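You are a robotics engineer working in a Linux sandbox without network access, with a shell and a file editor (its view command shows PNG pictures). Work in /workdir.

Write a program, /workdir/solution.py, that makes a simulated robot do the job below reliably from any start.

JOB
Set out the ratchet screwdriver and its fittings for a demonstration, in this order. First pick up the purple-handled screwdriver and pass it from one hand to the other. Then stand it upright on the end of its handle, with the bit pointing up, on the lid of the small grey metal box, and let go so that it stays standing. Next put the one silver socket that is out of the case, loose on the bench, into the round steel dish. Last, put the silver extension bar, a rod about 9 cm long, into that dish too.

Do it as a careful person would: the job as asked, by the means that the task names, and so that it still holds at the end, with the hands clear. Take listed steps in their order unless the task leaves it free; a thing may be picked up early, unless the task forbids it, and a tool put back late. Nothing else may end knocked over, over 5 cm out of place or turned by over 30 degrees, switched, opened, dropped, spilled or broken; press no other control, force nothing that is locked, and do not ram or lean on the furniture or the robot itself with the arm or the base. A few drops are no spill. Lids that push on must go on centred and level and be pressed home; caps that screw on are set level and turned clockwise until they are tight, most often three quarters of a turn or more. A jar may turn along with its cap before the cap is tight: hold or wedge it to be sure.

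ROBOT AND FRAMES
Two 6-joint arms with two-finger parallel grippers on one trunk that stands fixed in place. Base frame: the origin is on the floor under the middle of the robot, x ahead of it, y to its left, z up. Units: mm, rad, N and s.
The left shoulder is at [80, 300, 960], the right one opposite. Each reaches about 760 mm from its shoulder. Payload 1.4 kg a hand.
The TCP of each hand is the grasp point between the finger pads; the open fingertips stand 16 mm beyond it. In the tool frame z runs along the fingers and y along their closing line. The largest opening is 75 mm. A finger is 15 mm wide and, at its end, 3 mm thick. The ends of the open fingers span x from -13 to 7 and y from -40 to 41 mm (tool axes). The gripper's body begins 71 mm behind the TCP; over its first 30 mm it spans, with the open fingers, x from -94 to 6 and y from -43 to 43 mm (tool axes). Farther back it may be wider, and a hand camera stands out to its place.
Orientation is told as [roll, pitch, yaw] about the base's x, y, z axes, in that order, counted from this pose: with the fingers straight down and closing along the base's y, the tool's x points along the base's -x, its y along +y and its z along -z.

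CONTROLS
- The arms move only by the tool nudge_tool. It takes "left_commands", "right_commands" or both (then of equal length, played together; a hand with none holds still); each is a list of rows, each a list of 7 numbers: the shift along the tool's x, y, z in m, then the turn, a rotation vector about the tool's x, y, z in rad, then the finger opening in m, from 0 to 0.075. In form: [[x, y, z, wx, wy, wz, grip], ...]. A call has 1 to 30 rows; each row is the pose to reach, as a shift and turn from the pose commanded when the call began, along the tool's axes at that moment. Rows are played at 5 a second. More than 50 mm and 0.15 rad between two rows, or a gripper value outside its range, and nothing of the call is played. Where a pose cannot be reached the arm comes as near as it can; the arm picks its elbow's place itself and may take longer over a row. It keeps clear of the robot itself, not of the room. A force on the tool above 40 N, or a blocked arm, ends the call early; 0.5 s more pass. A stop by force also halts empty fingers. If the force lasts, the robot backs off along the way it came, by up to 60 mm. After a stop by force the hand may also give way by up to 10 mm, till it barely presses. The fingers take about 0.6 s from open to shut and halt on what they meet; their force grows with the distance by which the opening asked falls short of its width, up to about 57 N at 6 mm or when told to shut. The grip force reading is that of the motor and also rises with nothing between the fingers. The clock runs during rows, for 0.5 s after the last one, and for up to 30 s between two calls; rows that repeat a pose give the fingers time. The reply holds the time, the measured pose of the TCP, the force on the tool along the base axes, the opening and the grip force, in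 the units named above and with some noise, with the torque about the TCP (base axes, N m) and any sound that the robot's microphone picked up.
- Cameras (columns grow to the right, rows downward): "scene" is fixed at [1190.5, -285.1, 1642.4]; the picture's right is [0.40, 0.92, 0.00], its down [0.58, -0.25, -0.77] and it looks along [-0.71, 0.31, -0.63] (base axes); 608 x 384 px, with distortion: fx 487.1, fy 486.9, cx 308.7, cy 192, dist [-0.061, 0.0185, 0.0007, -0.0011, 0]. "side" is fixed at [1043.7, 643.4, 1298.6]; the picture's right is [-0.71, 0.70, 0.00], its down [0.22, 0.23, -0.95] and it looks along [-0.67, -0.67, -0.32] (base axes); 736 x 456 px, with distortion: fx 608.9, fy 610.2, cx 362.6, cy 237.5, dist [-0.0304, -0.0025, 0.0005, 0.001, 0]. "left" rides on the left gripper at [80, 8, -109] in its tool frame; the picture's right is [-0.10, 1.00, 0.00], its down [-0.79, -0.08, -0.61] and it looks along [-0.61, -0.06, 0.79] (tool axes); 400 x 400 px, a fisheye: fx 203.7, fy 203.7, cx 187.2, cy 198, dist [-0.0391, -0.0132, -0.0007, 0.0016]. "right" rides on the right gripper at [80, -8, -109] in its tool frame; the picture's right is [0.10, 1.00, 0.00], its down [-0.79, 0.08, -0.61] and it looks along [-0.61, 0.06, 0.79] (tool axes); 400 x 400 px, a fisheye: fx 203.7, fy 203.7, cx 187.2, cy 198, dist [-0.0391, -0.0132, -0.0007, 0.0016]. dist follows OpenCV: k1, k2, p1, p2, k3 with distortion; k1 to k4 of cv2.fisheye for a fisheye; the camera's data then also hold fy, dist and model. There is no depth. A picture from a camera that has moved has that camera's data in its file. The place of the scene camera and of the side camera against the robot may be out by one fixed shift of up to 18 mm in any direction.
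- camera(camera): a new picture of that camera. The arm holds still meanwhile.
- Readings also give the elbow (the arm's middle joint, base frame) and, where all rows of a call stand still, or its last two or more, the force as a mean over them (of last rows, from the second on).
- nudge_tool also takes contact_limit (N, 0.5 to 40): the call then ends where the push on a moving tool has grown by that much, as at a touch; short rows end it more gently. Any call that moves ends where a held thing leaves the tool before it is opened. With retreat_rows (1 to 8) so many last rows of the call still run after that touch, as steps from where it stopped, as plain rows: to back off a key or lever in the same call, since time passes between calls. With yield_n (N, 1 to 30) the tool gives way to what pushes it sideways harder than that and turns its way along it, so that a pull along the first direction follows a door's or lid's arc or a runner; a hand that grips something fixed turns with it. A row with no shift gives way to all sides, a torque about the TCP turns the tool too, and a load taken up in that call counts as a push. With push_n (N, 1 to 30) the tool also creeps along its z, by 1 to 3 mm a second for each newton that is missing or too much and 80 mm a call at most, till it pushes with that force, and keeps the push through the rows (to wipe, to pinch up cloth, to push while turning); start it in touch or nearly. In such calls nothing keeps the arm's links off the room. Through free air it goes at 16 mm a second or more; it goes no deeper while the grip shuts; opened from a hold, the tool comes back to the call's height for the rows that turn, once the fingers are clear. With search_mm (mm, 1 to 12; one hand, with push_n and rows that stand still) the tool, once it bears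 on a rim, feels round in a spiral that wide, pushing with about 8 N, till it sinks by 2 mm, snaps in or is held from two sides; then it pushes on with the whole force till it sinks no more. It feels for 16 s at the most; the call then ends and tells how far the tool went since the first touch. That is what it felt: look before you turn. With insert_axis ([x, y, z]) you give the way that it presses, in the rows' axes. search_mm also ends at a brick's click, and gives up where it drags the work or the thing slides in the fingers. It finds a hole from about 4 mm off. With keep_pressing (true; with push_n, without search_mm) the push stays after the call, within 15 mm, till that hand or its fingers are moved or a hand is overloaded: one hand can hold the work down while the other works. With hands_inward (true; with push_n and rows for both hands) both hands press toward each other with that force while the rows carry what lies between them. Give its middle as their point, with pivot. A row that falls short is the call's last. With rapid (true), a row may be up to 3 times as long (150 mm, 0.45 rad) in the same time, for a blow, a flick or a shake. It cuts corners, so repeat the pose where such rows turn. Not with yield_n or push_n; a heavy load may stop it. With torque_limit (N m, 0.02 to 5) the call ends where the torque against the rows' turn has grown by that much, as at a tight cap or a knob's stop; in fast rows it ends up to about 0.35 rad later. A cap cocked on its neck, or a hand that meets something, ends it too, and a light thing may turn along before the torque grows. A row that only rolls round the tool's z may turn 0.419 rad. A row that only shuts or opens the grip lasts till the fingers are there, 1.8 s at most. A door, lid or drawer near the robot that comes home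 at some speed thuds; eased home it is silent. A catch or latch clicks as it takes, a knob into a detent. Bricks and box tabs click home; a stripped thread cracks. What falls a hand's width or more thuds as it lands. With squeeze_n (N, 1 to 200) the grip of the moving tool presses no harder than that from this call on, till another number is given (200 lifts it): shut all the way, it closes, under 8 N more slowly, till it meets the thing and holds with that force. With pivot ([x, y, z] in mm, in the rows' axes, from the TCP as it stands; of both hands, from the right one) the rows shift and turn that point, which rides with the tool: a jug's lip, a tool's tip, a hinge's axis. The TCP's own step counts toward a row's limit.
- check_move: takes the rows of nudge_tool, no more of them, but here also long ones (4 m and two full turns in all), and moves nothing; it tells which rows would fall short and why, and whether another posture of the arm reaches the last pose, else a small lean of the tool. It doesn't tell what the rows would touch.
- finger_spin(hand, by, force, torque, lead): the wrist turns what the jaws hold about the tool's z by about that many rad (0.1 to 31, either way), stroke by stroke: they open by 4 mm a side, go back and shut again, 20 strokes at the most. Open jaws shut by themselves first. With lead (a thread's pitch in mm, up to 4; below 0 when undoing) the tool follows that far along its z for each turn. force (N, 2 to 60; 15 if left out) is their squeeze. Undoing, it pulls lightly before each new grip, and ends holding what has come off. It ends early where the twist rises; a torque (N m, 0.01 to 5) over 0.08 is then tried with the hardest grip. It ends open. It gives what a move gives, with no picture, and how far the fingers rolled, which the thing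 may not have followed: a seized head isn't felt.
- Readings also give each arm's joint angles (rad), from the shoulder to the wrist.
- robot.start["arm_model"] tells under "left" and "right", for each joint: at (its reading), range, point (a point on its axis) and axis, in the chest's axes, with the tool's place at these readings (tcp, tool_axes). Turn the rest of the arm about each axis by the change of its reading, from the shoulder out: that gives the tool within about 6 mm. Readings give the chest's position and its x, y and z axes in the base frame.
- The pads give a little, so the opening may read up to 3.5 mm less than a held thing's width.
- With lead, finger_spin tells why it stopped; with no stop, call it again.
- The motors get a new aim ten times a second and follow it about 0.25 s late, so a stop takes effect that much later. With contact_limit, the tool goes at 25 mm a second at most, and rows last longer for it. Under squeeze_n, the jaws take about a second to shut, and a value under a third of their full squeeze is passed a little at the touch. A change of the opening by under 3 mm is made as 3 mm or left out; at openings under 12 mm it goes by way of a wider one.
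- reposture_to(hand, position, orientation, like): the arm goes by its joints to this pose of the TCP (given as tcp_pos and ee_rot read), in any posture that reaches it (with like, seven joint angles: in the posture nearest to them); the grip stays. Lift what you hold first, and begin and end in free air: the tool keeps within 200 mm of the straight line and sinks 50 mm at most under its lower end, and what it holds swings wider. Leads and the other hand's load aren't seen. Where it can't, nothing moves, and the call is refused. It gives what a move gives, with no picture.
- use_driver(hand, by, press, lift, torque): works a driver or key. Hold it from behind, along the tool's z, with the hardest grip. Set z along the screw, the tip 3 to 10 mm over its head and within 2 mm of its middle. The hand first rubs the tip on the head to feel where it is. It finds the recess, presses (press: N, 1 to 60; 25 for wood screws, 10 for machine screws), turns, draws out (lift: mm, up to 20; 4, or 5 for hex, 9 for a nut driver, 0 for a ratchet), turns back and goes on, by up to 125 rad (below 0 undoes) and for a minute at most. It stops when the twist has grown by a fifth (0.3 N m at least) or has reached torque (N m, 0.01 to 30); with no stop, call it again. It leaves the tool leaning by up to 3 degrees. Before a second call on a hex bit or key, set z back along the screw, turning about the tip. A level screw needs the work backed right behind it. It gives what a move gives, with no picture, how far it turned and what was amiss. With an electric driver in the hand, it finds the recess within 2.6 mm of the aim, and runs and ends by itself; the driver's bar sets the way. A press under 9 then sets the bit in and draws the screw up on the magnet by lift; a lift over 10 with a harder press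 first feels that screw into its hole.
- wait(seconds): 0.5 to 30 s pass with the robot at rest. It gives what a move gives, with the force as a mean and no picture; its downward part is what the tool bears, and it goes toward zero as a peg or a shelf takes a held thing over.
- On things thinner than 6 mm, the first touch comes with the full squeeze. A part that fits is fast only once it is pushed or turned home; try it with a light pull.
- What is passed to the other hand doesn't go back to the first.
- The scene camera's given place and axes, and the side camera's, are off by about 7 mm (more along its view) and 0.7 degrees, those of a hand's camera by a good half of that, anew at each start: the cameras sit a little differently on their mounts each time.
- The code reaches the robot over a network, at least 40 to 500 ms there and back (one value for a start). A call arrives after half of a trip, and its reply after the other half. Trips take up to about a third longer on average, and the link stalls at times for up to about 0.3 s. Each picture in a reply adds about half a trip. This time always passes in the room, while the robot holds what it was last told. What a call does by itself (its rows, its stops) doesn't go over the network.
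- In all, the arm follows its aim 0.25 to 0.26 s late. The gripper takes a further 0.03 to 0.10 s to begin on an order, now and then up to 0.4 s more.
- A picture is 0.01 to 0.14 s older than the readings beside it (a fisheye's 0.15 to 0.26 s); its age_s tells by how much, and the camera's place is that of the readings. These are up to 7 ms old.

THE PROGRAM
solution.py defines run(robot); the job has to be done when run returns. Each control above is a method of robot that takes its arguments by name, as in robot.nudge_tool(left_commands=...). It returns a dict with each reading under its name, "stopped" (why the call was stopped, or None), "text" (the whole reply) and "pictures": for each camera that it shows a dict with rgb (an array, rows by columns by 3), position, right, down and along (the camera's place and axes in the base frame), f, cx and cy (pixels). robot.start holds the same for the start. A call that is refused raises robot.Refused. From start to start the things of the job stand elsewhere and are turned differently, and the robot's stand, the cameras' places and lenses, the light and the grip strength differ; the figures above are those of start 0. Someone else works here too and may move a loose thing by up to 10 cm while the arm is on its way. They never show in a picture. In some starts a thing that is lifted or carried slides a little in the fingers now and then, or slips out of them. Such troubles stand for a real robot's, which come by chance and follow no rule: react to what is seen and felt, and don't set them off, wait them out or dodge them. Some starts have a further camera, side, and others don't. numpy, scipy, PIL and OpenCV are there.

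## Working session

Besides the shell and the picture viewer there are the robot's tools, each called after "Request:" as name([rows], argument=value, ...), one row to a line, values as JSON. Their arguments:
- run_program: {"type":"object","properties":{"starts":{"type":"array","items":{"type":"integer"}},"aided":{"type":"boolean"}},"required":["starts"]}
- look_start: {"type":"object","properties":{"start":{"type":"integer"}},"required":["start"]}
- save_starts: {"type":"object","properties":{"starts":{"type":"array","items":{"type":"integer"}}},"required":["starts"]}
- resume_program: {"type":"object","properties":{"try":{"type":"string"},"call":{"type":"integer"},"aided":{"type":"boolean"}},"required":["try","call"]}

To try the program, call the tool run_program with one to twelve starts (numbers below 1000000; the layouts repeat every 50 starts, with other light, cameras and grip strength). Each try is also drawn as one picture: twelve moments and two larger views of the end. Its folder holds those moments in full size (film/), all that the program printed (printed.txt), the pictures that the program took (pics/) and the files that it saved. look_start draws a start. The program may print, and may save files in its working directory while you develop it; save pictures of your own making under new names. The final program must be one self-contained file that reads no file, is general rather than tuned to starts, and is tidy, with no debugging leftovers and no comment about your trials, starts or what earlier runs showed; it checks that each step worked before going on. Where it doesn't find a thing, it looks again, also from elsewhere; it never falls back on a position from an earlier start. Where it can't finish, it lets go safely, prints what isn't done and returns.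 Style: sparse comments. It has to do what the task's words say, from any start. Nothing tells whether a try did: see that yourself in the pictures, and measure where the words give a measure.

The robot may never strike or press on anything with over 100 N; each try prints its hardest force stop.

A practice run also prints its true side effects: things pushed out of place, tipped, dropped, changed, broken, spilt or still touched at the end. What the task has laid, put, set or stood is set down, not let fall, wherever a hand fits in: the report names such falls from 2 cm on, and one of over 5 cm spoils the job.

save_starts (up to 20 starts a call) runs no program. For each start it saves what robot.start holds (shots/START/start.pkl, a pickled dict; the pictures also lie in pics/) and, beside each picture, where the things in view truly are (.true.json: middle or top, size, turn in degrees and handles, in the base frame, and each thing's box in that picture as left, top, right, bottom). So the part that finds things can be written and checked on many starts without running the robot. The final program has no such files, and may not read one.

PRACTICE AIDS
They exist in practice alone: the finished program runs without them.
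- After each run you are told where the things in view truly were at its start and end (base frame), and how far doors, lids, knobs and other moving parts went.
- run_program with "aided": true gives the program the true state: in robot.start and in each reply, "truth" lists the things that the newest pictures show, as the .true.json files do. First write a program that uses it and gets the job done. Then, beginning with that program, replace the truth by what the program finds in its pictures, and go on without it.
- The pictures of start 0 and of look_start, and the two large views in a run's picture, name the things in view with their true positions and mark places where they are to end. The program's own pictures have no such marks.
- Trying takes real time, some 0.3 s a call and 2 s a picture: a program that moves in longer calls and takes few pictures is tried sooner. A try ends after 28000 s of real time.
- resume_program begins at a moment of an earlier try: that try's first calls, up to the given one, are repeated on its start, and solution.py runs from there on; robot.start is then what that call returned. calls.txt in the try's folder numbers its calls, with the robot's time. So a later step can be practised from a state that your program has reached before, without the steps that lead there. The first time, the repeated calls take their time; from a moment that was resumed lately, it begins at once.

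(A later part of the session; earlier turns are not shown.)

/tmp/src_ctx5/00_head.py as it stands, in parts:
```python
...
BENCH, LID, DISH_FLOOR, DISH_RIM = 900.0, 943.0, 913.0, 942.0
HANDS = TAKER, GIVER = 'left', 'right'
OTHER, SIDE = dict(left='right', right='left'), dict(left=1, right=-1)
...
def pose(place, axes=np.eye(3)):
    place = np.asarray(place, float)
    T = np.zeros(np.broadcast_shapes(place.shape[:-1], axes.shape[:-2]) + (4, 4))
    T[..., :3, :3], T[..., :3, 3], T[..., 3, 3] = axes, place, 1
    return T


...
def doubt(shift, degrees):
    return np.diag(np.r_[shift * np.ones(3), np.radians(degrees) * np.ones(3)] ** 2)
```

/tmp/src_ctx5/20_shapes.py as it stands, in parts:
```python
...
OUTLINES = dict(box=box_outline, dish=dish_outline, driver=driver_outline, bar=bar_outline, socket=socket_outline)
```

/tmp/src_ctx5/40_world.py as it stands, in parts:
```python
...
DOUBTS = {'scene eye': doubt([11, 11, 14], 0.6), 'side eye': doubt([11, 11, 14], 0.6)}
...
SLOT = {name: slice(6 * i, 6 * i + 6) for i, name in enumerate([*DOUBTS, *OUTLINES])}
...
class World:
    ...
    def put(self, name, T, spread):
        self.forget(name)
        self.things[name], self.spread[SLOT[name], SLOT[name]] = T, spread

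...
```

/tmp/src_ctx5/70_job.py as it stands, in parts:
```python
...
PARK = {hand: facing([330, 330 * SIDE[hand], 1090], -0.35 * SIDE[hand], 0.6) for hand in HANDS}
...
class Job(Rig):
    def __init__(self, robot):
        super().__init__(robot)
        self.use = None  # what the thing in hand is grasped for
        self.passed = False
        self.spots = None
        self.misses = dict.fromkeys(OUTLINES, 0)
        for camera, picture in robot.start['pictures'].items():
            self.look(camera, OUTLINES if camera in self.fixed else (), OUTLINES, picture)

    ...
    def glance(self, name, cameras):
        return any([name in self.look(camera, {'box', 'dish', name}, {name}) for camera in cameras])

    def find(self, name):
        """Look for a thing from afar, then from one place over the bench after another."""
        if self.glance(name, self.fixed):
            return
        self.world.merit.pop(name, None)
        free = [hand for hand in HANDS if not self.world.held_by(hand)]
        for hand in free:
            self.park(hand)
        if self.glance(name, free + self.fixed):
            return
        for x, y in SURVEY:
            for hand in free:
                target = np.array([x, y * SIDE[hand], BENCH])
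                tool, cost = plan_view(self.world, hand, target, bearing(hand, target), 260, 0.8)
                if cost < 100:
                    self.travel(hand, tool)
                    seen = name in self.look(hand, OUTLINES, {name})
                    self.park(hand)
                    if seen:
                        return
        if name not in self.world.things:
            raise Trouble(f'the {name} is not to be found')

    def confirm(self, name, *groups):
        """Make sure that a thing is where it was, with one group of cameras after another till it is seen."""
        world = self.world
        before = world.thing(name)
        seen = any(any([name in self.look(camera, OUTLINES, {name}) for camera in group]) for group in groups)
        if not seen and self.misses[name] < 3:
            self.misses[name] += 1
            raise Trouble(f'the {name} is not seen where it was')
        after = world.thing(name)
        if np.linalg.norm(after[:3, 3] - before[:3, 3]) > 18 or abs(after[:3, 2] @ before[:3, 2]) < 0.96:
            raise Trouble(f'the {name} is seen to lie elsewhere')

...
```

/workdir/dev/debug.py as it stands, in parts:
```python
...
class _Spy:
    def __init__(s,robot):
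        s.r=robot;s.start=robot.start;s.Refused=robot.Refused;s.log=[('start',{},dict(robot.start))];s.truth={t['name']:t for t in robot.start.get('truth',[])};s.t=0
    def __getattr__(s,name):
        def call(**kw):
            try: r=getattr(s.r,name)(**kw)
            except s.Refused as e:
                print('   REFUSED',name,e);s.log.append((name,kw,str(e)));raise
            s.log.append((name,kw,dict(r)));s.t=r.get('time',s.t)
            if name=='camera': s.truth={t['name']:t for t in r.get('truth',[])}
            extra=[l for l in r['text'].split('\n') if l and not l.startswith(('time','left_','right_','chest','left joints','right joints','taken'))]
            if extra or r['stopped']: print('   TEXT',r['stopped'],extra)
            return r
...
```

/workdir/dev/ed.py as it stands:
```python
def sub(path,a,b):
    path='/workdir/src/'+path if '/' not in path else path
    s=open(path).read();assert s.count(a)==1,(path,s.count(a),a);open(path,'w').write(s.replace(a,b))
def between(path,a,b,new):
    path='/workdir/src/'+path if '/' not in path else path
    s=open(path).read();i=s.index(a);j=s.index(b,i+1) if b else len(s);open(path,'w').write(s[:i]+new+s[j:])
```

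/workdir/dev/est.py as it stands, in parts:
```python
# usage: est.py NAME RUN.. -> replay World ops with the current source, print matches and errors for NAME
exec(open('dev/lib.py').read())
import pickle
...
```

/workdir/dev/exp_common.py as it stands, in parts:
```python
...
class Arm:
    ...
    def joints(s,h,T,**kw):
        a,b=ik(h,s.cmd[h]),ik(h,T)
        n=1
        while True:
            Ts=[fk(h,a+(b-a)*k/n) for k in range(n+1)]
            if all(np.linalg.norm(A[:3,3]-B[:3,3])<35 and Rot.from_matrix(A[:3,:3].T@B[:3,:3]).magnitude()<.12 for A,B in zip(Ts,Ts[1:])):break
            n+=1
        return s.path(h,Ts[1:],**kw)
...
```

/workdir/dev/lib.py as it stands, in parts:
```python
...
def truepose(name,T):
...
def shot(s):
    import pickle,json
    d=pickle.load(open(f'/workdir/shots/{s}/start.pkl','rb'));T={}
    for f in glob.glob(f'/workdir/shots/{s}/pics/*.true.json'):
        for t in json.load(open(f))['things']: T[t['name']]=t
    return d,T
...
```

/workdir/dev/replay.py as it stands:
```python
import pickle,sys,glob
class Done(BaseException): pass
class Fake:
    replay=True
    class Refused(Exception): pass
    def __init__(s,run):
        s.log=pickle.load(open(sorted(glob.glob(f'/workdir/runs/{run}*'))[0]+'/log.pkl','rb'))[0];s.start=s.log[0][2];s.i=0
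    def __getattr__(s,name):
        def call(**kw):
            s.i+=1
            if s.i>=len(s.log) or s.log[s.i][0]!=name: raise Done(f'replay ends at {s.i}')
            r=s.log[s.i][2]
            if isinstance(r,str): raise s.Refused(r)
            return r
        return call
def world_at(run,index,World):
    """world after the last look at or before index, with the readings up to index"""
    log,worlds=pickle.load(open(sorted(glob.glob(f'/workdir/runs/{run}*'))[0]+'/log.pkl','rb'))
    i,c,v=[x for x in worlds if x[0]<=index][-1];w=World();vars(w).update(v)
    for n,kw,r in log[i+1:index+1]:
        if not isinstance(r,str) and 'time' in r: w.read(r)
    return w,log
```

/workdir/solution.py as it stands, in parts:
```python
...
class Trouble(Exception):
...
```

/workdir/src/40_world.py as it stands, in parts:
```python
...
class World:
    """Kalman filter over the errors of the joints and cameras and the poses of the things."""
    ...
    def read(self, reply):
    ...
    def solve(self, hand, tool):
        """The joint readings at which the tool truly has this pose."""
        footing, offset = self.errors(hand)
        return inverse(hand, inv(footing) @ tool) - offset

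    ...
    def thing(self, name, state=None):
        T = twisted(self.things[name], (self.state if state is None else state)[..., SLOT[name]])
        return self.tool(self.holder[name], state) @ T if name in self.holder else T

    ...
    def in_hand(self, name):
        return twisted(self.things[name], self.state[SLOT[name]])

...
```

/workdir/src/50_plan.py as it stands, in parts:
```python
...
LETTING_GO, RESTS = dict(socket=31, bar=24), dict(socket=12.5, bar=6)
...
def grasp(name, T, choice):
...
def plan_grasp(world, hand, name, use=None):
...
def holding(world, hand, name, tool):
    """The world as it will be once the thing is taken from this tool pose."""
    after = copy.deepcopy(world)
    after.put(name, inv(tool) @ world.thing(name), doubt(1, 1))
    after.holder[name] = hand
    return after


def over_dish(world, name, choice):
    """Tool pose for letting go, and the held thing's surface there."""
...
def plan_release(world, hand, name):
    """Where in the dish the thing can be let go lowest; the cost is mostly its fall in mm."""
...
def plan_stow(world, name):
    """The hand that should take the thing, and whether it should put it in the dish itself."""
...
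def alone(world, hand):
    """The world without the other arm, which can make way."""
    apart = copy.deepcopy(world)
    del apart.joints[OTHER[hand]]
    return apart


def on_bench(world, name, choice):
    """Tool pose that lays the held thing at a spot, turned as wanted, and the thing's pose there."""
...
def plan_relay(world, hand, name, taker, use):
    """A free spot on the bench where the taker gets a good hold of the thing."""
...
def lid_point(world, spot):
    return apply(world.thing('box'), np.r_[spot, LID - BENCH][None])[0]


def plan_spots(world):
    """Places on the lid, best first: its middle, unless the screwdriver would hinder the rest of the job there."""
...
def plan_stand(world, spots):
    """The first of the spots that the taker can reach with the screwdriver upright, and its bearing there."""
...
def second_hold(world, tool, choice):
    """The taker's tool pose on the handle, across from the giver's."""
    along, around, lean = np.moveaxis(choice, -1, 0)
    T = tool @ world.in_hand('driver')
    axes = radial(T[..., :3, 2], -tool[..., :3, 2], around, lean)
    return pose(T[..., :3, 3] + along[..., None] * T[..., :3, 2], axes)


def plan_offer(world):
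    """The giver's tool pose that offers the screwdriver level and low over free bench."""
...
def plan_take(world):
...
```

```bash
cd /workdir; cat > dev/t_all.py <<'E'
# whole-job planning on true layouts with random joint errors; usage: t_all.py SEED STARTS
exec(open('dev/lib.py').read())
rng=np.random.default_rng(int(sys.argv[1]))
for s in map(int,sys.argv[2:]):
    d,T=shot(s);w=World();w.read(d)
    for h in HANDS:
        w.state[SLOT[h]]=rng.multivariate_normal(np.zeros(6),DOUBTS[h]);w.joints[h]=w.solve(h,PARK[h])
    for n in OUTLINES: w.put(n,truepose(n,T),doubt(1,1))
    spots=plan_spots(w);c,v=plan_grasp(w,'right','driver','offer');line=f'{s:2d} drv {v:.0f}'
    u=holding(w,'right','driver',grasp('driver',w.thing('driver'),c));O,v=plan_offer(u);u.joints['right']=u.solve('right',O)
    c,v2=plan_take(u);line+=f' off {v:.0f} take {v2:.0f}'
    u=holding(u,'left','driver',second_hold(u,O,c));u.joints['right']=w.joints['right'];(spot,yaw),v=plan_stand(u,spots);line+=f' stand {spot} {v:.0f}'
    w.put('driver',pose(lid_point(w,spot)),doubt(1,1));dish=w.thing('dish')[:3,3]
    for n in('socket','bar'):
        cost,h,direct=plan_stow(w,n)
        if not h: line+=f' | {n} IMPOSSIBLE {[round(plan_grasp(alone(w,k),k,n)[1]) for k in HANDS]}';continue
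        a=alone(w,h);c,g=plan_grasp(a,h,n);line+=f' | {h[0]} {g:.0f}'
        if not direct:
            u=holding(a,h,n,grasp(n,w.thing(n),c));u.joints[h]=u.solve(h,grasp(n,w.thing(n),c));u.joints[OTHER[h]]=w.joints[OTHER[h]]
            c,g=plan_relay(u,h,n,OTHER[h],None);w.put(n,on_bench(u,n,c)[1],doubt(1,1));h=OTHER[h];line+=f' > {g:.0f} '+h[0]
        a=alone(w,h);c,_=plan_grasp(a,h,n);u=holding(a,h,n,grasp(n,w.thing(n),c));c,v=plan_release(u,h,n)
        tool,pts=over_dish(u,n,c);P=tool@u.in_hand(n);fall=P[2,3]-DISH_FLOOR-RESTS[n]
        line+=f' rel {v:.0f} fall {fall:.0f}'
        w.put(n,pose([*P[:2,3],DISH_FLOOR+12.5]),doubt(1,1))
    print(line,flush=True)
E
export OMP_NUM_THREADS=1; time (python3 dev/t_all.py 0 $(seq 0 14) > /tmp/a.txt & python3 dev/t_all.py 1 $(seq 15 29) > /tmp/b.txt; wait); cat /tmp/a.txt /tmp/b.txt
```

```text
 0 drv 1 off 5 take 3 stand (0, 0) 1 | l 0 rel 1 fall 1 | r 0 > 3 l rel 2 fall 1
 1 drv 1 off 4 take 3 stand (0, 0) 1 | l 0 rel 0 fall 0 | l 0 rel 1 fall 1
 2 drv 1 off 2 take 3 stand (0, 0) 1 | l 1 rel 2 fall 1 | l 1 rel 3 fall 2
 3 drv 1 off 4 take 3 stand (0, 0) 1 | l 0 rel 34 fall 31 | r 0 rel 45 fall 36
 4 drv 1 off 2 take 3 stand (26, -10) 1 | l 0 rel 8 fall 7 | l 0 rel 18 fall 18
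 5 drv 1 off 2 take 3 stand (0, 0) 1 | l 0 rel 2 fall 2 | l 2 rel 2 fall 0
 6 drv 1 off 6 take 3 stand (0, 0) 1 | l 0 rel 10 fall 7 | r 0 > 4 l rel 19 fall 18
 7 drv 1 off 2 take 3 stand (0, 0) 1 | l 12 rel 0 fall 0 | l 2 rel 1 fall 1
 8 drv 1 off 3 take 3 stand (-26, 10) 1 | l 2 rel 3 fall 2 | r 0 rel 27 fall 19
 9 drv 1 off 3 take 3 stand (0, 0) 1 | l 0 rel 0 fall 0 | r 0 rel 16 fall 14
10 drv 1 off 1 take 3 stand (0, 0) 1 | l 0 rel 0 fall 0 | l 0 rel 1 fall 1
11 drv 1 off 2 take 3 stand (0, 0) 1 | l 0 rel 11 fall 10 | r 0 > 3 l rel 22 fall 20
12 drv 1 off 3 take 3 stand (-26, 10) 1 | l 0 rel 24 fall 20 | l 0 rel 39 fall 31
13 drv 1 off 3 take 3 stand (0, 0) 1 | l 0 rel 10 fall 9 | r 0 rel 32 fall 30
14 drv 1 off 2 take 3 stand (0, 0) 1 | l 3 rel 21 fall 21 | l 0 rel 33 fall 28
15 drv 1 off 5 take 3 stand (0, 0) 2 | l 0 rel 2 fall 0 | l 0 rel 5 fall 2
16 drv 1 off 3 take 3 stand (-26, 10) 1 | l 0 rel 4 fall 2 | l 1 rel 9 fall 7
17 drv 1 off 4 take 3 stand (0, 0) 1 | l 0 rel 0 fall 0 | r 0 rel 18 fall 12
18 drv 1 off 7 take 3 stand (0, 0) 1 | l 0 rel 6 fall 3 | r 0 rel 38 fall 34
19 drv 1 off 2 take 3 stand (0, 0) 1 | l 0 rel 6 fall 5 | l 1 rel 12 fall 10
20 drv 1 off 4 take 3 stand (0, 0) 1 | l 0 rel 0 fall 0 | r 0 > 4 l rel 1 fall 1
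21 drv 1 off 4 take 3 stand (0, 0) 1 | l 0 rel 1 fall 1 | r 0 > 3 l rel 2 fall 1
22 drv 1 off 1 take 3 stand (0, 0) 1 | l 0 rel 0 fall 0 | l 0 rel 1 fall 1
23 drv 1 off 4 take 3 stand (0, 0) 1 | l 0 rel 2 fall 2 | r 0 rel 13 fall 12
24 drv 1 off 2 take 3 stand (0, 0) 1 | l 2 rel 1 fall 1 | l 0 rel 1 fall 1
25 drv 1 off 5 take 3 stand (0, 0) 1 | l 0 rel 18 fall 15 | r 0 rel 36 fall 30
26 drv 1 off 3 take 3 stand (0, 0) 1 | l 0 rel 19 fall 16 | l 1 rel 32 fall 26
27 drv 1 off 3 take 3 stand (0, 0) 1 | l 0 rel 0 fall 0 | r 0 rel 5 fall 3
28 drv 1 off 2 take 3 stand (-26, 10) 1 | l 0 rel 3 fall 2 | l 0 rel 7 fall 5
29 drv 1 off 5 take 3 stand (0, 0) 1 | l 0 rel 1 fall 0 | l 1 rel 2 fall 1
real	3m56.855s
user	7m27.943s
sys	0m6.047s
```

```bash
cd /workdir; grep -c reposture runs/*/calls.txt | grep -v ":0"; grep -n -B3 -A3 reposture runs/016_start25/calls.txt | cut -c1-200 | head -30; grep -n "TEXT" runs/016_start25/trace.txt | cut -c1-260
```

```text
runs/008_start4/calls.txt:2
runs/009_start4/calls.txt:2
runs/010_start0/calls.txt:2
runs/010_start15/calls.txt:4
runs/010_start25/calls.txt:3
runs/010_start4/calls.txt:2
runs/016_start18/calls.txt:2
runs/016_start25/calls.txt:2
runs/016_start7/calls.txt:2
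117-117 202.4 s nudge_tool
118-118 202.5 s camera
119-119 204.7 s nudge_tool
120:120 205.5 s reposture_to
121-121 205.7 s camera
122-122 205.9 s camera
123-123 208.9 s nudge_tool
--
173-173 272.9 s nudge_tool
174-174 275.1 s nudge_tool
175-175 280.1 s nudge_tool
176:176 281.0 s reposture_to
177-177 281.1 s camera
178-178 281.5 s camera
179-179 282.0 s camera
141:   TEXT stopped in row 8 (right hand): the force on the tool passed its limit at 40 N (the readings are from after the stop); the commanded pose is now the measured one ['stops so far: 1, the hardest at 40 N', 'stopped in row 8 (right hand): the force on t
144:   TEXT None ['stops so far: 1, the hardest at 40 N']
151:   TEXT None ['stops so far: 1, the hardest at 40 N']
158:   TEXT None ['stops so far: 1, the hardest at 40 N']
160:   TEXT None ['stops so far: 1, the hardest at 40 N']
161:   TEXT None ['stops so far: 1, the hardest at 40 N']
162:   TEXT None ['stops so far: 1, the hardest at 40 N']
163:   TEXT None ['stops so far: 1, the hardest at 40 N']
166:   TEXT None ['stops so far: 1, the hardest at 40 N']
169:   TEXT None ['stops so far: 1, the hardest at 40 N']
171:   TEXT None ['stops so far: 1, the hardest at 40 N']
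180:   TEXT None ['stops so far: 1, the hardest at 40 N']
183:   TEXT None ['stops so far: 1, the hardest at 40 N']
186:   TEXT None ['stops so far: 1, the hardest at 40 N']
187:   TEXT None ['stops so far: 1, the hardest at 40 N']
188:   TEXT None ['stops so far: 1, the hardest at 40 N']
190:   TEXT None ['stops so far: 1, the hardest at 40 N']
191:   TEXT None ['stops so far: 1, the hardest at 40 N']
192:   TEXT None ['stops so far: 1, the hardest at 40 N']
193:   TEXT None ['stops so far: 1, the hardest at 40 N']
196:   TEXT None ['stops so far: 1, the hardest at 40 N']
197:   TEXT None ['stops so far: 1, the hardest at 40 N']
200:   TEXT None ['stops so far: 1, the hardest at 40 N']
203:   TEXT None ['stops so far: 1, the hardest at 40 N']
205:   TEXT None ['stops so far: 1, the hardest at 40 N']
206:   TEXT None ['stops so far: 1, the hardest at 40 N']
214:   TEXT None ['stops so far: 1, the hardest at 40 N']
221:   TEXT None ['stops so far: 1, the hardest at 40 N']
223:   TEXT None ['stops so far: 1, the hardest at 40 N']
226:   TEXT None ['stops so far: 1, the hardest at 40 N']
229:   TEXT None ['stops so far: 1, the hardest at 40 N']
231:   TEXT None ['stops so far: 1, the hardest at 40 N']
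236:   TEXT None ['stops so far: 1, the hardest at 40 N']
238:   TEXT None ['stops so far: 1, the hardest at 40 N']
240:   TEXT None ['stops so far: 1, the hardest at 40 N']
242:   TEXT None ['stops so far: 1, the hardest at 40 N']
```

```bash
cd /workdir; cat > /tmp/e.py <<'E'
exec(open('dev/ed.py').read())
sub('70_job.py',"        self.spots = None\n","        self.spots = None\n        self.spotted = set()  # things just seen at a new place\n")
sub('70_job.py',"""        if self.glance(name, self.fixed):
            return
        self.world.merit""","""        spotted, self.spotted = self.spotted, set()
        if name in spotted or self.glance(name, self.fixed):
            return
        self.world.merit""")
sub('70_job.py',"""            raise Trouble(f'the {name} is seen to lie elsewhere')""","""            self.spotted = {name}
            raise Trouble(f'the {name} is seen to lie elsewhere')""")
sub('dev/debug.py',"'right joints','taken'))]","'right joints','taken','stops so far'))]")
sub('dev/debug.py',"        s.r=robot;s.start=robot.start;","        s.r=robot;s.start=dict(robot.start);s.start['pictures']={k:v for k,v in robot.start['pictures'].items() if k not in _OPT.get('drop',())};")
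sub('dev/debug.py',"_NAMES=","_OPT={}\n_NAMES=")
E
python3 /tmp/e.py; cat > dev/build.sh <<'E'
#!/bin/bash
cd /workdir
if [ "$1" = final ]; then cat src/*.py > solution.py; else cat src/*.py dev/debug.py > solution.py; for f in "$@"; do cat dev/opt_$f.py >> solution.py; done; fi
python3 -c "import ast;ast.parse(open('/workdir/solution.py').read())" && wc -l solution.py
E
echo "_OPT['drop']=('side',)" > dev/opt_noside.py; dev/build.sh noside
```

```text
1653 solution.py
```

Request:
run_program(starts=[14,25,13,26,19,28], aided=true)

```text
start 14: the program ran to its end; ended at 297 s after 154 calls; force stops 0; side effects: thirteen millimetre socket was let fall 2 cm into its place; picture: runs/017_start14/film.png
truly, at the start (base frame, mm): ratchet screwdriver middle [452.0, -300.0, 916.0], turned -90.0 degrees; box cover plate middle [480.0, 200.0, 941.0], turned -90.0 degrees; thirteen millimetre socket middle [496.0, 112.0, 912.0], turned -96.0 degrees; steel parts dish middle [791.0, 145.0, 921.0], turned 133.0 degrees; extension bar middle [624.0, -19.0, 906.0], turned -90.0 degrees; die-cast box middle [480.0, 200.0, 920.0], turned -90.0 degrees; ratchet collar middle [513.0, -300.0, 917.0], turned to -0.0 degrees (shut -24.0, open 24.0); magnetic bit holder middle [560.0, -300.0, 919.0], turned to -0.0 degrees (shut 0.0, open 360.0); back cover screw middle [508.0, 152.0, 941.0], turned -90.0 degrees; cross-head bit middle [606.0, -300.0, 920.0], turned -90.0 degrees
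truly, at the end (base frame, mm): ratchet screwdriver middle [482.0, 199.0, 997.0], turned -3.0 degrees; box cover plate middle [480.0, 200.0, 941.0], turned -90.0 degrees; thirteen millimetre socket middle [778.0, 179.0, 926.0], turned -86.0 degrees; steel parts dish middle [791.0, 145.0, 921.0], turned 133.0 degrees; extension bar middle [784.0, 142.0, 920.0], turned 104.0 degrees; magnetic bit holder middle [482.0, 199.0, 1105.0], turned to -0.0 degrees (shut 0.0, open 360.0); ratchet collar middle [482.0, 199.0, 1057.0], turned to 0.0 degrees (shut -24.0, open 24.0); cross-head bit middle [482.0, 199.0, 1151.0], turned -3.0 degrees; die-cast box middle [480.0, 200.0, 920.0], turned -90.0 degrees
truly, parts that move: ratchet collar turns from -24 (shut) to 24 (open) degrees: -0 at the start, -0 to -0 on the way, 0 at the end; magnetic bit holder turns from 0 (shut) to 360 (open) degrees: -0 at the start, -0 to -0 on the way, -0 at the end; clear bit cover turns from 0 (shut) to 200 (open) degrees: 200 at the start, 200 to 200 on the way, 200 at the end; purple case lid turns from 0 (shut) to 191 (open) degrees: 190.6 at the start, 190.6 to 190.6 on the way, 190.6 at the end
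Trouble: the socket is seen to lie elsewhere.
calls 155 t 295.5

start 25: the program ran to its end; ended at 514 s after 300 calls; force stops 0; side effects: none; picture: runs/017_start25/film.png
truly, at the start (base frame, mm): ratchet screwdriver middle [452.0, -500.0, 916.0], turned -90.0 degrees; box cover plate middle [480.0, 0.0, 941.0], turned -90.0 degrees; thirteen millimetre socket middle [368.0, -223.0, 912.0], turned -69.0 degrees; steel parts dish middle [762.0, -18.0, 921.0], turned 89.0 degrees; extension bar middle [624.0, -219.0, 906.0], turned -90.0 degrees; ratchet collar middle [513.0, -500.0, 917.0], turned to -0.0 degrees (shut -24.0, open 24.0); magnetic bit holder middle [560.0, -500.0, 919.0], turned to -0.0 degrees (shut 0.0, open 360.0); front cover screw middle [452.0, 48.0, 941.0], turned -90.0 degrees; cross-head bit middle [606.0, -500.0, 920.0], turned -90.0 degrees; die-cast box middle [480.0, 0.0, 920.0], turned -90.0 degrees; back cover screw middle [508.0, -48.0, 941.0], turned -90.0 degrees
truly, at the end (base frame, mm): ratchet screwdriver middle [481.0, -2.0, 997.0], turned -2.0 degrees; box cover plate middle [480.0, 0.0, 941.0], turned -90.0 degrees; thirteen millimetre socket middle [717.0, -13.0, 926.0], turned -70.0 degrees; steel parts dish middle [762.0, -19.0, 921.0], turned 88.0 degrees; extension bar middle [757.0, -33.0, 920.0], turned -48.0 degrees; front cover screw middle [452.0, 48.0, 941.0], turned -90.0 degrees; magnetic bit holder middle [481.0, -2.0, 1105.0], turned to 0.0 degrees (shut 0.0, open 360.0); ratchet collar middle [481.0, -2.0, 1057.0], turned to 0.0 degrees (shut -24.0, open 24.0); back cover screw middle [508.0, -48.0, 941.0], turned -90.0 degrees; cross-head bit middle [481.0, -2.0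, 1151.0], turned -2.0 degrees; die-cast box middle [480.0, 0.0, 920.0], turned -90.0 degrees
truly, parts that move: ratchet collar turns from -24 (shut) to 24 (open) degrees: -0 at the start, -0 to -0 on the way, 0 at the end; magnetic bit holder turns from 0 (shut) to 360 (open) degrees: -0 at the start, -0 to -0 on the way, 0 at the end; clear bit cover turns from 0 (shut) to 200 (open) degrees: 200 at the start, 200 to 200 on the way, 200 at the end; purple case lid turns from 0 (shut) to 191 (open) degrees: 190.6 at the start, 190.6 to 190.6 on the way, 190.6 at the end
Trouble: the bar is seen to lie elsewhere.
Trouble: the bar is seen to lie elsewhere.
Trouble: the right hand has missed the bar.
Trouble: the right hand has missed the bar.
Trouble: the right hand has missed the bar.
Trouble: the right hand has missed the bar.
Trouble: the right hand has missed the bar.
Trouble: the right hand has missed the bar.
Not done: putting the extension bar in the dish; leaving the screwdriver standing with the hands clear.
calls 301 t 513.6

start 13: the program ran to its end; ended at 258 s after 137 calls; force stops 0; side effects: extension bar was let fall 3 cm into its place; picture: runs/017_start13/film.png
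truly, at the start (base frame, mm): ratchet screwdriver middle [452.0, -400.0, 916.0], turned -90.0 degrees; box cover plate middle [480.0, 100.0, 941.0], turned -90.0 degrees; thirteen millimetre socket middle [501.0, -161.0, 912.0], turned 84.0 degrees; steel parts dish middle [733.0, 40.0, 921.0], turned 111.0 degrees; extension bar middle [624.0, -119.0, 906.0], turned -90.0 degrees; front cover screw middle [452.0, 148.0, 941.0], turned -90.0 degrees; die-cast box middle [480.0, 100.0, 920.0], turned -90.0 degrees; ratchet collar middle [513.0, -400.0, 917.0], turned to -0.0 degrees (shut -24.0, open 24.0); magnetic bit holder middle [560.0, -400.0, 919.0], turned to -0.0 degrees (shut 0.0, open 360.0); back cover screw middle [508.0, 52.0, 941.0], turned -90.0 degrees; cross-head bit middle [606.0, -400.0, 920.0], turned -90.0 degrees
truly, at the end (base frame, mm): ratchet screwdriver middle [482.0, 99.0, 997.0], turned -2.0 degrees; box cover plate middle [480.0, 100.0, 941.0], turned -90.0 degrees; thirteen millimetre socket middle [711.0, 58.0, 926.0], turned 90.0 degrees; steel parts dish middle [733.0, 40.0, 921.0], turned 111.0 degrees; extension bar middle [754.0, 15.0, 920.0], turned 136.0 degrees; magnetic bit holder middle [482.0, 99.0, 1105.0], turned to -0.0 degrees (shut 0.0, open 360.0); ratchet collar middle [482.0, 99.0, 1057.0], turned to -0.0 degrees (shut -24.0, open 24.0); cross-head bit middle [482.0, 99.0, 1151.0], turned -2.0 degrees; die-cast box middle [480.0, 100.0, 920.0], turned -90.0 degrees
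truly, parts that move: ratchet collar turns from -24 (shut) to 24 (open) degrees: -0 at the start, -0 to -0 on the way, -0 at the end; magnetic bit holder turns from 0 (shut) to 360 (open) degrees: -0 at the start, -0 to -0 on the way, -0 at the end; clear bit cover turns from 0 (shut) to 200 (open) degrees: 200 at the start, 200 to 200 on the way, 200 at the end; purple case lid turns from 0 (shut) to 191 (open) degrees: 190.6 at the start, 190.6 to 190.6 on the way, 190.6 at the end

calls 138 t 256.5

start 26: the program ran to its end; ended at 291 s after 145 calls; force stops 0; side effects: none; picture: runs/017_start26/film.png
truly, at the start (base frame, mm): ratchet screwdriver middle [452.0, -300.0, 916.0], turned -90.0 degrees; box cover plate middle [480.0, 200.0, 941.0], turned -90.0 degrees; thirteen millimetre socket middle [601.0, 92.0, 912.0], turned 100.0 degrees; steel parts dish middle [783.0, 165.0, 921.0], turned -178.0 degrees; extension bar middle [624.0, -19.0, 906.0], turned -90.0 degrees; front cover screw middle [452.0, 248.0, 941.0], turned -90.0 degrees; die-cast box middle [480.0, 200.0, 920.0], turned -90.0 degrees; ratchet collar middle [513.0, -300.0, 917.0], turned to -0.0 degrees (shut -24.0, open 24.0); magnetic bit holder middle [560.0, -300.0, 919.0], turned to -0.0 degrees (shut 0.0, open 360.0); back cover screw middle [508.0, 152.0, 941.0], turned -90.0 degrees; cross-head bit middle [606.0, -300.0, 920.0], turned -90.0 degrees
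truly, at the end (base frame, mm): ratchet screwdriver middle [472.0, 174.0, 997.0], turned -12.0 degrees; box cover plate middle [480.0, 200.0, 941.0], turned -90.0 degrees; thirteen millimetre socket middle [759.0, 198.0, 926.0], turned 58.0 degrees; steel parts dish middle [783.0, 165.0, 921.0], turned -178.0 degrees; extension bar middle [770.0, 172.0, 920.0], turned -63.0 degrees; front cover screw middle [452.0, 248.0, 941.0], turned -90.0 degrees; magnetic bit holder middle [472.0, 174.0, 1105.0], turned to -0.0 degrees (shut 0.0, open 360.0); ratchet collar middle [472.0, 174.0, 1057.0], turned to 0.0 degrees (shut -24.0, open 24.0); cross-head bit middle [472.0, 174.0, 1151.0], turned -12.0 degrees; die-cast box middle [480.0, 200.0, 920.0], turned -90.0 degrees; back cover screw middle [508.0, 152.0, 941.0], turned -90.0 degrees
truly, parts that move: ratchet collar turns from -24 (shut) to 24 (open) degrees: -0 at the start, -0 to -0 on the way, 0 at the end; magnetic bit holder turns from 0 (shut) to 360 (open) degrees: -0 at the start, -0 to -0 on the way, -0 at the end; clear bit cover turns from 0 (shut) to 200 (open) degrees: 200 at the start, 200 to 200 on the way, 200 at the end; purple case lid turns from 0 (shut) to 191 (open) degrees: 190.6 at the start, 190.6 to 190.6 on the way, 190.6 at the end

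calls 146 t 289.7

start 19: the program ran to its end; ended at 270 s after 149 calls; force stops 0; side effects: none; picture: runs/017_start19/film.png
truly, at the start (base frame, mm): ratchet screwdriver middle [452.0, -300.0, 916.0], turned -90.0 degrees; box cover plate middle [480.0, 200.0, 941.0], turned -90.0 degrees; thirteen millimetre socket middle [512.0, -94.0, 912.0], turned 49.0 degrees; steel parts dish middle [736.0, 181.0, 921.0], turned -28.0 degrees; extension bar middle [624.0, -19.0, 906.0], turned -90.0 degrees; die-cast box middle [480.0, 200.0, 920.0], turned -90.0 degrees; ratchet collar middle [513.0, -300.0, 917.0], turned to -0.0 degrees (shut -24.0, open 24.0); magnetic bit holder middle [560.0, -300.0, 919.0], turned to -0.0 degrees (shut 0.0, open 360.0); back cover screw middle [508.0, 152.0, 941.0], turned -90.0 degrees; cross-head bit middle [606.0, -300.0, 920.0], turned -90.0 degrees
truly, at the end (base frame, mm): ratchet screwdriver middle [483.0, 199.0, 997.0], turned -4.0 degrees; box cover plate middle [480.0, 200.0, 941.0], turned -90.0 degrees; thirteen millimetre socket middle [744.0, 218.0, 926.0], turned 54.0 degrees; steel parts dish middle [736.0, 181.0, 921.0], turned -27.0 degrees; extension bar middle [728.0, 162.0, 920.0], turned -136.0 degrees; magnetic bit holder middle [483.0, 199.0, 1105.0], turned to 0.0 degrees (shut 0.0, open 360.0); ratchet collar middle [483.0, 199.0, 1057.0], turned to -0.0 degrees (shut -24.0, open 24.0); cross-head bit middle [483.0, 199.0, 1151.0], turned -4.0 degrees; die-cast box middle [480.0, 200.0, 920.0], turned -90.0 degrees
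truly, parts that move: ratchet collar turns from -24 (shut) to 24 (open) degrees: -0 at the start, -0 to -0 on the way, -0 at the end; magnetic bit holder turns from 0 (shut) to 360 (open) degrees: -0 at the start, -0 to -0 on the way, 0 at the end; clear bit cover turns from 0 (shut) to 200 (open) degrees: 200 at the start, 200 to 200 on the way, 200 at the end; purple case lid turns from 0 (shut) to 191 (open) degrees: 190.6 at the start, 190.6 to 190.6 on the way, 190.6 at the end

calls 150 t 269.1

start 28: the program ran to its end; ended at 241 s after 138 calls; force stops 0; side effects: none; picture: runs/017_start28/film.png
truly, at the start (base frame, mm): ratchet screwdriver middle [452.0, -250.0, 916.0], turned -90.0 degrees; box cover plate middle [480.0, 250.0, 941.0], turned -90.0 degrees; thirteen millimetre socket middle [388.0, 185.0, 912.0], turned 133.0 degrees; steel parts dish middle [726.0, 201.0, 921.0], turned -176.0 degrees; extension bar middle [624.0, 31.0, 906.0], turned -90.0 degrees; front cover screw middle [452.0, 298.0, 941.0], turned -90.0 degrees; die-cast box middle [480.0, 250.0, 920.0], turned -90.0 degrees; ratchet collar middle [513.0, -250.0, 917.0], turned to -0.0 degrees (shut -24.0, open 24.0); back cover screw middle [508.0, 202.0, 941.0], turned -90.0 degrees; magnetic bit holder middle [560.0, -250.0, 919.0], turned to -0.0 degrees (shut 0.0, open 360.0); cross-head bit middle [606.0, -250.0, 920.0], turned -90.0 degrees
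truly, at the end (base frame, mm): ratchet screwdriver middle [492.0, 275.0, 997.0], turned -1.0 degrees; box cover plate middle [480.0, 250.0, 941.0], turned -90.0 degrees; thirteen millimetre socket middle [708.0, 230.0, 926.0], turned 160.0 degrees; steel parts dish middle [726.0, 201.0, 921.0], turned -176.0 degrees; extension bar middle [727.0, 199.0, 920.0], turned -82.0 degrees; magnetic bit holder middle [492.0, 275.0, 1105.0], turned to 0.0 degrees (shut 0.0, open 360.0); ratchet collar middle [492.0, 275.0, 1057.0], turned to 0.0 degrees (shut -24.0, open 24.0); cross-head bit middle [492.0, 275.0, 1151.0], turned -1.0 degrees; front cover screw middle [452.0, 298.0, 941.0], turned -90.0 degrees; die-cast box middle [480.0, 250.0, 920.0], turned -90.0 degrees; back cover screw middle [508.0, 202.0, 941.0], turned -90.0 degrees
truly, parts that move: ratchet collar turns from -24 (shut) to 24 (open) degrees: -0 at the start, -0 to -0 on the way, 0 at the end; magnetic bit holder turns from 0 (shut) to 360 (open) degrees: -0 at the start, -0 to -0 on the way, 0 at the end; clear bit cover turns from 0 (shut) to 200 (open) degrees: 200 at the start, 200 to 200 on the way, 200 at the end; purple case lid turns from 0 (shut) to 191 (open) degrees: 190.6 at the start, 190.6 to 190.6 on the way, 190.6 at the end

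calls 139 t 239.7
```

```bash
cd /workdir; grep -n "deliver\|pick\|Trouble\|relay" runs/017_start25/trace.txt | head -30; awk '/deliver right bar/{f=1} f' runs/017_start25/trace.txt | head -48 | cut -c1-210
```

```text
18: [8 t14] pick right driver offer
91: [71 t128] pick right socket dish
107: [85 t154] deliver right socket
130: [101 t176] pick right bar dish
135:Trouble: the bar is seen to lie elsewhere.
143: [107 t191] pick right bar dish
148:Trouble: the bar is seen to lie elsewhere.
156: [113 t206] pick right bar dish
171: [128 t226] deliver right bar
198: [150 t259] pick right bar dish
218:Trouble: the right hand has missed the bar.
234: [177 t298] pick right bar dish
254:Trouble: the right hand has missed the bar.
266: [204 t347] pick right bar dish
286:Trouble: the right hand has missed the bar.
298: [229 t387] pick right bar dish
318:Trouble: the right hand has missed the bar.
334: [256 t427] pick right bar dish
354:Trouble: the right hand has missed the bar.
366: [280 t473] pick right bar dish
386:Trouble: the right hand has missed the bar.
 [128 t226] deliver right bar
  [128 t226] find dish
   o 129 scene | box 0.58 [ 1.8  0.4 -0.4] | dish 0.85 [3.8 0.3 0.4] 0.1s
  * plan_release [ 0.48  1.06 -0.34 -4.64 -5.57 15.62] 26.8
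  . travel right x1 to [715. -54. 997.] err [-3.3 -4.4 -8.6] [-0.3  1.4 -0.6] lag [ 0.3  0.2 -3.4  0.  -0.2 -0.4] w 10.3 F [-7. -3. -5.]
  o 131 scene | box 0.56 [ 1.8  0.4 -0.4] | dish 0.79 [3.8 0.3 0.4] | driver 0.00 [1.  1.4 0.5] tilt[-0.2 -0.4] true[0. 0.] z943.5 | bar 0.00 [ 9.5  4.8 12.5] | socket 0.00 [ 0.7 -3.7 -1. ] 0.2s
  o 132 left | box 0.73 [ 1.8  0.4 -0.4] | dish 0.73 [3.8 0.3 0.4] | driver 0.66 [1.  1.4 0.4] tilt[-0.3 -0.4] true[0. 0.] z943.5 | bar 0.00 [ 7.5  3.9 -1.4] | socket 0.00 [ 0.7 -3.7 -1. ] 0.2s
  o 133 right | box 0.00 [ 1.9  0.4 -0.4] | dish 0.76 [4.  0.4 0.5] | driver 0.00 [1.  1.4 0.5] tilt[-0.3 -0.4] true[0. 0.] z943.5 | bar 0.00 [ 7.2  3.5 -5. ] | socket 0.00 [ 0.7 -3.7 -1. ] 0.2s
  * plan_release [  0.35   1.08  -0.45   2.76 -11.37  15.63] 26.3
  . travel right x1 to [726. -52. 976.] err [ 0.   6.7 22.7] [ 1.1 -2.1  0.8] lag [-0.1  0.9 -1.5 -0.3  0.2 -0.3] w 10.3 F [-9. -4. -2.]
  . slide right x3 to [730. -51. 964.] err [ 0.8 -0.9 -2.3] [-0.3  0.  -0.5] lag [-0.1 -0.7 -0.1 -1.   0.1 -0.1] w 10.3 F [-1.  0. -2.]
  o 138 right | box 0.00 [ 2.   0.5 -0.4] | dish 0.67 [4.3 0.4 0.5] | driver 0.00 [1.1 1.5 0.5] tilt[-0.3 -0.4] true[0. 0.] z943.5 | bar 0.00 [10.2  4.6 -0. ] | socket 0.00 [ 0.7 -3.7 -1. ] 0.1s
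  . slide right x1 to [736. -49. 946.] err [ 1.2  1.3 11.6] [ 0.4 -1.4 -0.3] lag [-0.3  0.1 -0.1 -0.4 -0.4 -0.1] w 10.3 F [-12.  -5.  -3.]
  . slide right x1 to [736. -49. 946.] err [0.7 0.9 8.7] [ 0.5 -0.8  0.3] lag [-0.2  0.8 -0.3  0.1 -0.  -0.1] w 10.3 F [-13.  -6.  -2.]
  . slide right x1 to [736. -49. 946.] err [ 0.9 -0.  -1.1] [ 0.1 -0.1  0. ] lag [-0.2  0.4  0.1  0.1  0.1 -0.1] w 10.3 F [-11.  -5.  -2.]
  [141 t247] release right bar
   . clasp right 24 -> 24.4
  . slide right x1 to [ 720.  -56. 1009.] err [ -1.1  -1.  -19.9] [-0.7  2.   0. ] lag [-0.1 -1.2  0.2  0.1 -0.  -0.1] w 24.4 F [8. 4. 2.]
  o 144 right | box 0.00 [ 2.   0.4 -0.5] | dish 0.71 [4.5 1.3 0.4] | driver 0.00 [1.2 1.5 0.4] tilt[-0.3 -0.4] true[0. 0.] z943.5 | bar 0.60 [-99.9 381.2 -14. ] | socket 0.00 [-0.3 -3.7 -1. ] 1.4s
  . travel right x1 to [ 330. -330. 1090.] err [-1.3  0.3  7. ] [-0.8 -2.   0. ] lag [-0.4 -0.1  0.1  0.5 -0.2 -0.1] w 24.4 F [1. 1. 1.]
  o 146 right | box 0.72 [ 2.   0.5 -0.4] | dish 0.00 [4.4 1.4 0.4] | driver 0.66 [1.1 1.4 0.4] tilt[-0.3 -0.4] true[0. 0.] z943.5 | bar 0.43 [-100.5  386.2  -14.1] | socket 0.00 [-0.3 -3.7 -1. ] 0.1s
 [146 t259] find bar
  o 147 scene | box 0.61 [ 2.   0.4 -0.4] | dish 0.84 [4.3 1.4 0.4] | bar 0.00 [-100.5  386.2  -14.1] 1.2s
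  o 148 left | box 0.73 [ 2.   0.4 -0.4] | dish 0.77 [4.3 1.3 0.4] | bar 0.52 [-428.9 -131.6  -14.2] 1.2s
  o 149 right | box 0.72 [ 2.   0.4 -0.5] | dish 0.00 [4.3 1.3 0.4] | bar 0.00 [-429.  -131.5  -14.2] 1.3s
  o 150 scene | box 0.60 [ 2.   0.4 -0.5] | dish 0.83 [4.2 1.3 0.4] | bar 0.00 [-429.  -131.5  -14.2] 1.1s
 * plan_stow 26.6 right True
 [150 t259] pick right bar dish
  . clasp right 32 -> 32.3
  * plan_grasp [28.99  0.01  0.8  -0.3 ] 1.1
  . travel right x1 to [ 332. -219.  978.] err [ 2.4 -3.   3.1] [-0.4 -0.5 -0.9] lag [ 0.1  0.5  0.5  0.5 -0.3 -1. ] w 32.3 F [0. 1. 2.]
  o 153 right | box 0.67 [ 1.8  0.4 -0.4] | dish 0.00 [4.1 1.2 0.4] | driver 0.69 [0.7 1.4 0.4] tilt[-0.1 -0.4] true[0. 0.] z943.5 | bar 0.00 [-429.1 -131.8  -14.2] | socket 0.00 [-0.3 -3.7 -1. ] 1.5s
  o 154 scene | box 0.61 [ 1.8  0.4 -0.4] | dish 0.83 [4.  1.2 0.4] | driver 0.80 [0.8 1.3 0.3] tilt[-0.  -0.4] true[0. 0.] z943.5 | bar 0.00 [-429.1 -131.7  -14.2] | socket 0.00 [-0.3 -3.7 -1. ] 1.1s
  o 155 left | box 0.74 [ 1.8  0.3 -0.5] | dish 0.76 [4.  1.1 0.4] | driver 0.66 [0.8 1.4 0.2] tilt[-0.1 -0.5] true[0. 0.] z943.5 | bar 0.52 [-429.1 -131.5  -14.2] | socket 0.00 [-0.3 -3.7 -1. ] 0.3s
  . slide right x1 to [ 332. -214.  960.] err [-2.2 -0.1  0.3] [-0.2  0.1  0.6] lag [ 0.1  0.6  0.7 -0.2 -0.5 -0.4] w 32.3 F [-0. -0.  1.]
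  . slide right x1 to [ 331. -209.  944.] err [-1.  -0.7 -0.5] [0.2 0.1 0.5] lag [ 0.3  0.2  0.8 -0.8 -0.5  0.7] w 32.3 F [-0. -1.  2.]
  o 158 right | box 0.71 [ 1.7  0.3 -0.5] | dish 0.00 [4.  1.1 0.4] | driver 0.68 [0.8 1.4 0.2] tilt[-0.1 -0.5] true[0. 0.] z943.5 | bar 0.00 [-429.1 -131.6  -14.2] | socket 0.00 [-0.3 -3.7 -1. ] 1.2s
  o 159 scene | box 0.60 [ 1.7  0.3 -0.5] | dish 0.84 [3.9 1.1 0.4] | driver 0.80 [0.9 1.4 0.1] tilt[-0.1 -0.4] true[0. 0.] z943.5 | bar 0.00 [-429.2 -131.5  -14.2] | socket 0.00 [-0.3 -3.7 -1. ] 1.3s
  o 160 left | box 0.73 [ 1.7  0.3 -0.5] | dish 0.75 [3.8 1.1 0.4] | driver 0.65 [0.9 1.4 0.1] tilt[-0.2 -0.5] true[0. 0.] z943.5 | bar 0.52 [-429.2 -131.3  -14.2] | socket 0.00 [-0.3 -3.7 -1. ] 0.2s
  . slide right x1 to [ 331. -204.  927.] err [ 0.2  0.  -0.6] [ 0.1  0.3 -0.3] lag [ 0.4  0.1  0.8 -0.7 -0.4  0.3] w 32.3 F [ 0. -1.  2.]
  o 162 right | box 0.69 [ 1.6  0.3 -0.5] | dish 0.00 [3.8 1.  0.4] | driver 0.70 [0.8 1.4 0. ] tilt[-0.2 -0.5] true[0. 0.] z943.5 | bar 0.00 [-429.2 -131.3  -14.2] | socket 0.00 [-0.3 -3.7 -1. ] 0.9s
  o 163 scene | box 0.61 [ 1.6  0.3 -0.5] | dish 0.83 [3.7 1.1 0.4] | driver 0.80 [ 0.8  1.4 -0.1] tilt[-0.1 -0.4] true[0. 0.] z943.5 | bar 0.00 [-429.3 -131.3  -14.2] | socket 0.00 [-0.3 -3.7 -1. ] 1.4s
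  o 164 left | box 0.73 [ 1.6  0.2 -0.5] | dish 0.74 [3.7 1.  0.4] | driver 0.65 [ 0.9  1.4 -0.1] tilt[-0.2 -0.5] true[0. 0.] z943.5 | bar 0.51 [-429.3 -131.3  -14.2] | socket 0.00 [-0.3 -3.7 -1. ] 0.2s
  . slide right x1 to [ 331. -201.  918.] err [-0.6 -0.3  0.7] [ 0.1  0.1 -0.1] lag [ 0.5  0.2  0.8 -0.9 -0.3  0.4] w 32.3 F [ 1. -3.  3.]
  [165 t288] seize right bar dish
   . clasp right 0 -> 0.0
   . clasp right 32 -> 31.9
Trouble: the right hand has missed the bar.
```

```bash
cd /workdir; cat dev/show.py dev/pts.py; sed -n 130,170p runs/017_start25/trace.txt | grep -v "^ *\. " | sed 's/| \(box\|dish\|driver\|socket\) [^|]*//g' | cut -c1-160; python3 dev/show.py 017_start25 144,148,133,138,146,147 1 3
```

```text
# usage: show.py RUN idx[,idx..] [k]  -> overlay of estimate (green) on logged pictures
exec(open('dev/lib.py').read())
import replay,pickle
run=sys.argv[1];idx=list(map(int,sys.argv[2].split(',')));k=float(sys.argv[3]) if len(sys.argv)>3 else 1.5
log,worlds=pickle.load(open(sorted(glob.glob(f'/workdir/runs/{run}*'))[0]+'/log.pkl','rb'));ims=[]
for i in idx:
    j,c,v=[x for x in worlds if x[0]==i][-1];w=World();vars(w).update(v)
    view=View(c,log[i][2]['pictures'][c]);im=None
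    for n in w.things:
        w.screen(view,n,w.thing(n));im=draw(view,OUTLINES[n],w.thing(n),im,k)
    if c in HANDS and w.opening[c]>74:
        view.cover([]);im=draw(view,fingers_outline,w.tool(c),im,k,(0,0,255))
    cv2.putText(im,f'{i} {c}',(5,18),0,.6,(0,255,255),1)
    H=int(400*k);im=cv2.resize(im,(H,int(im.shape[0]*H/im.shape[1])),interpolation=cv2.INTER_AREA) if c not in HANDS else im
    ims.append(np.vstack([im,np.zeros((H-im.shape[0],H,3),np.uint8)]))
sheet(ims,min(len(ims),int(sys.argv[4]) if len(sys.argv)>4 else 2),'/tmp/show.png')
# usage: pts.py RUN idx,.. NAME [half k] -> outline points coloured by their match (green good, red bad)
exec(open('dev/lib.py').read())
import pickle
def marks(view,name,T,half=70,k=4,label=''):
    uv,normal,colour,jac,share=view.trace(OUTLINES[name],T)[:5]
    im=cv2.resize(view.lens['rgb'][:,:,::-1],None,fx=k,fy=k,interpolation=cv2.INTER_CUBIC)
    if len(uv):
        place,weight=view.edges(uv,normal,colour,2);m=(weight*np.exp(-.5*(place/.7)**2)).max(1)
        for u,v in zip(uv,m): cv2.circle(im,tuple(((u+.5)*k-.5).round().astype(int)),2,(0,int(255*min(1,2*v)),int(255*min(1,2-2*v))),-1)
    u=view.project(apply(T,np.vstack(skin(name))).mean(0)[None])[0]
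    im=cv2.getRectSubPix(im,(2*half*k,2*half*k),tuple(map(float,u*k)));cv2.putText(im,label,(5,18),0,.6,(0,255,255),1);return im
if __name__=='__main__':
    name=sys.argv[1];half=int(sys.argv[2]);k=int(sys.argv[3]);ims=[]
    for spec in sys.argv[4:]:
        run,idx=spec.split(':');log,worlds=pickle.load(open(sorted(glob.glob(f'/workdir/runs/{run}*'))[0]+'/log.pkl','rb'))
        for i in map(int,idx.split(',')):
            j,c,v=[x for x in worlds if x[0]==i][-1];w=World();vars(w).update(v)
            view=View(c,log[i][2]['pictures'][c]);T=w.thing(name);w.screen(view,name,T)
            ims.append(marks(view,name,T,half,k,f'{run} {i} {c}'))
    sheet(ims,min(len(ims),3),'/tmp/show.png')
 [101 t176] pick right bar dish
  * plan_grasp [29.04  0.    0.8   0.52] 0.0
  o 104 right | bar 0.56 [-20.3  -4.8  -0.6] 
Trouble: the bar is seen to lie elsewhere.
[104 t182] clear
[107 t191] stow bar
 [107 t191] find bar
 * plan_stow 26.5 right True
 [107 t191] pick right bar dish
  * plan_grasp [28.98  0.    0.8   0.47] 0.0
  o 110 right | bar 0.54 [-1.1  0.3 -0.2] 
Trouble: the bar is seen to lie elsewhere.
[110 t197] clear
[113 t206] stow bar
 [113 t206] find bar
 * plan_stow 26.0 right True
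 [113 t206] pick right bar dish
  * plan_grasp [28.97  0.    0.8  -0.96] 0.1
  o 116 right | bar 0.78 [ 4.1 -0.3 -0.4] 
  o 120 right | bar 0.74 [ 3.7 -0.3 -0.5] 
  o 122 right | bar 0.76 [ 3.6 -0.6 -0.4] 
  [124 t222] seize right bar dish
  o 128 right | bar 0.00 [ 2.4 -0.8  0.7] 
```

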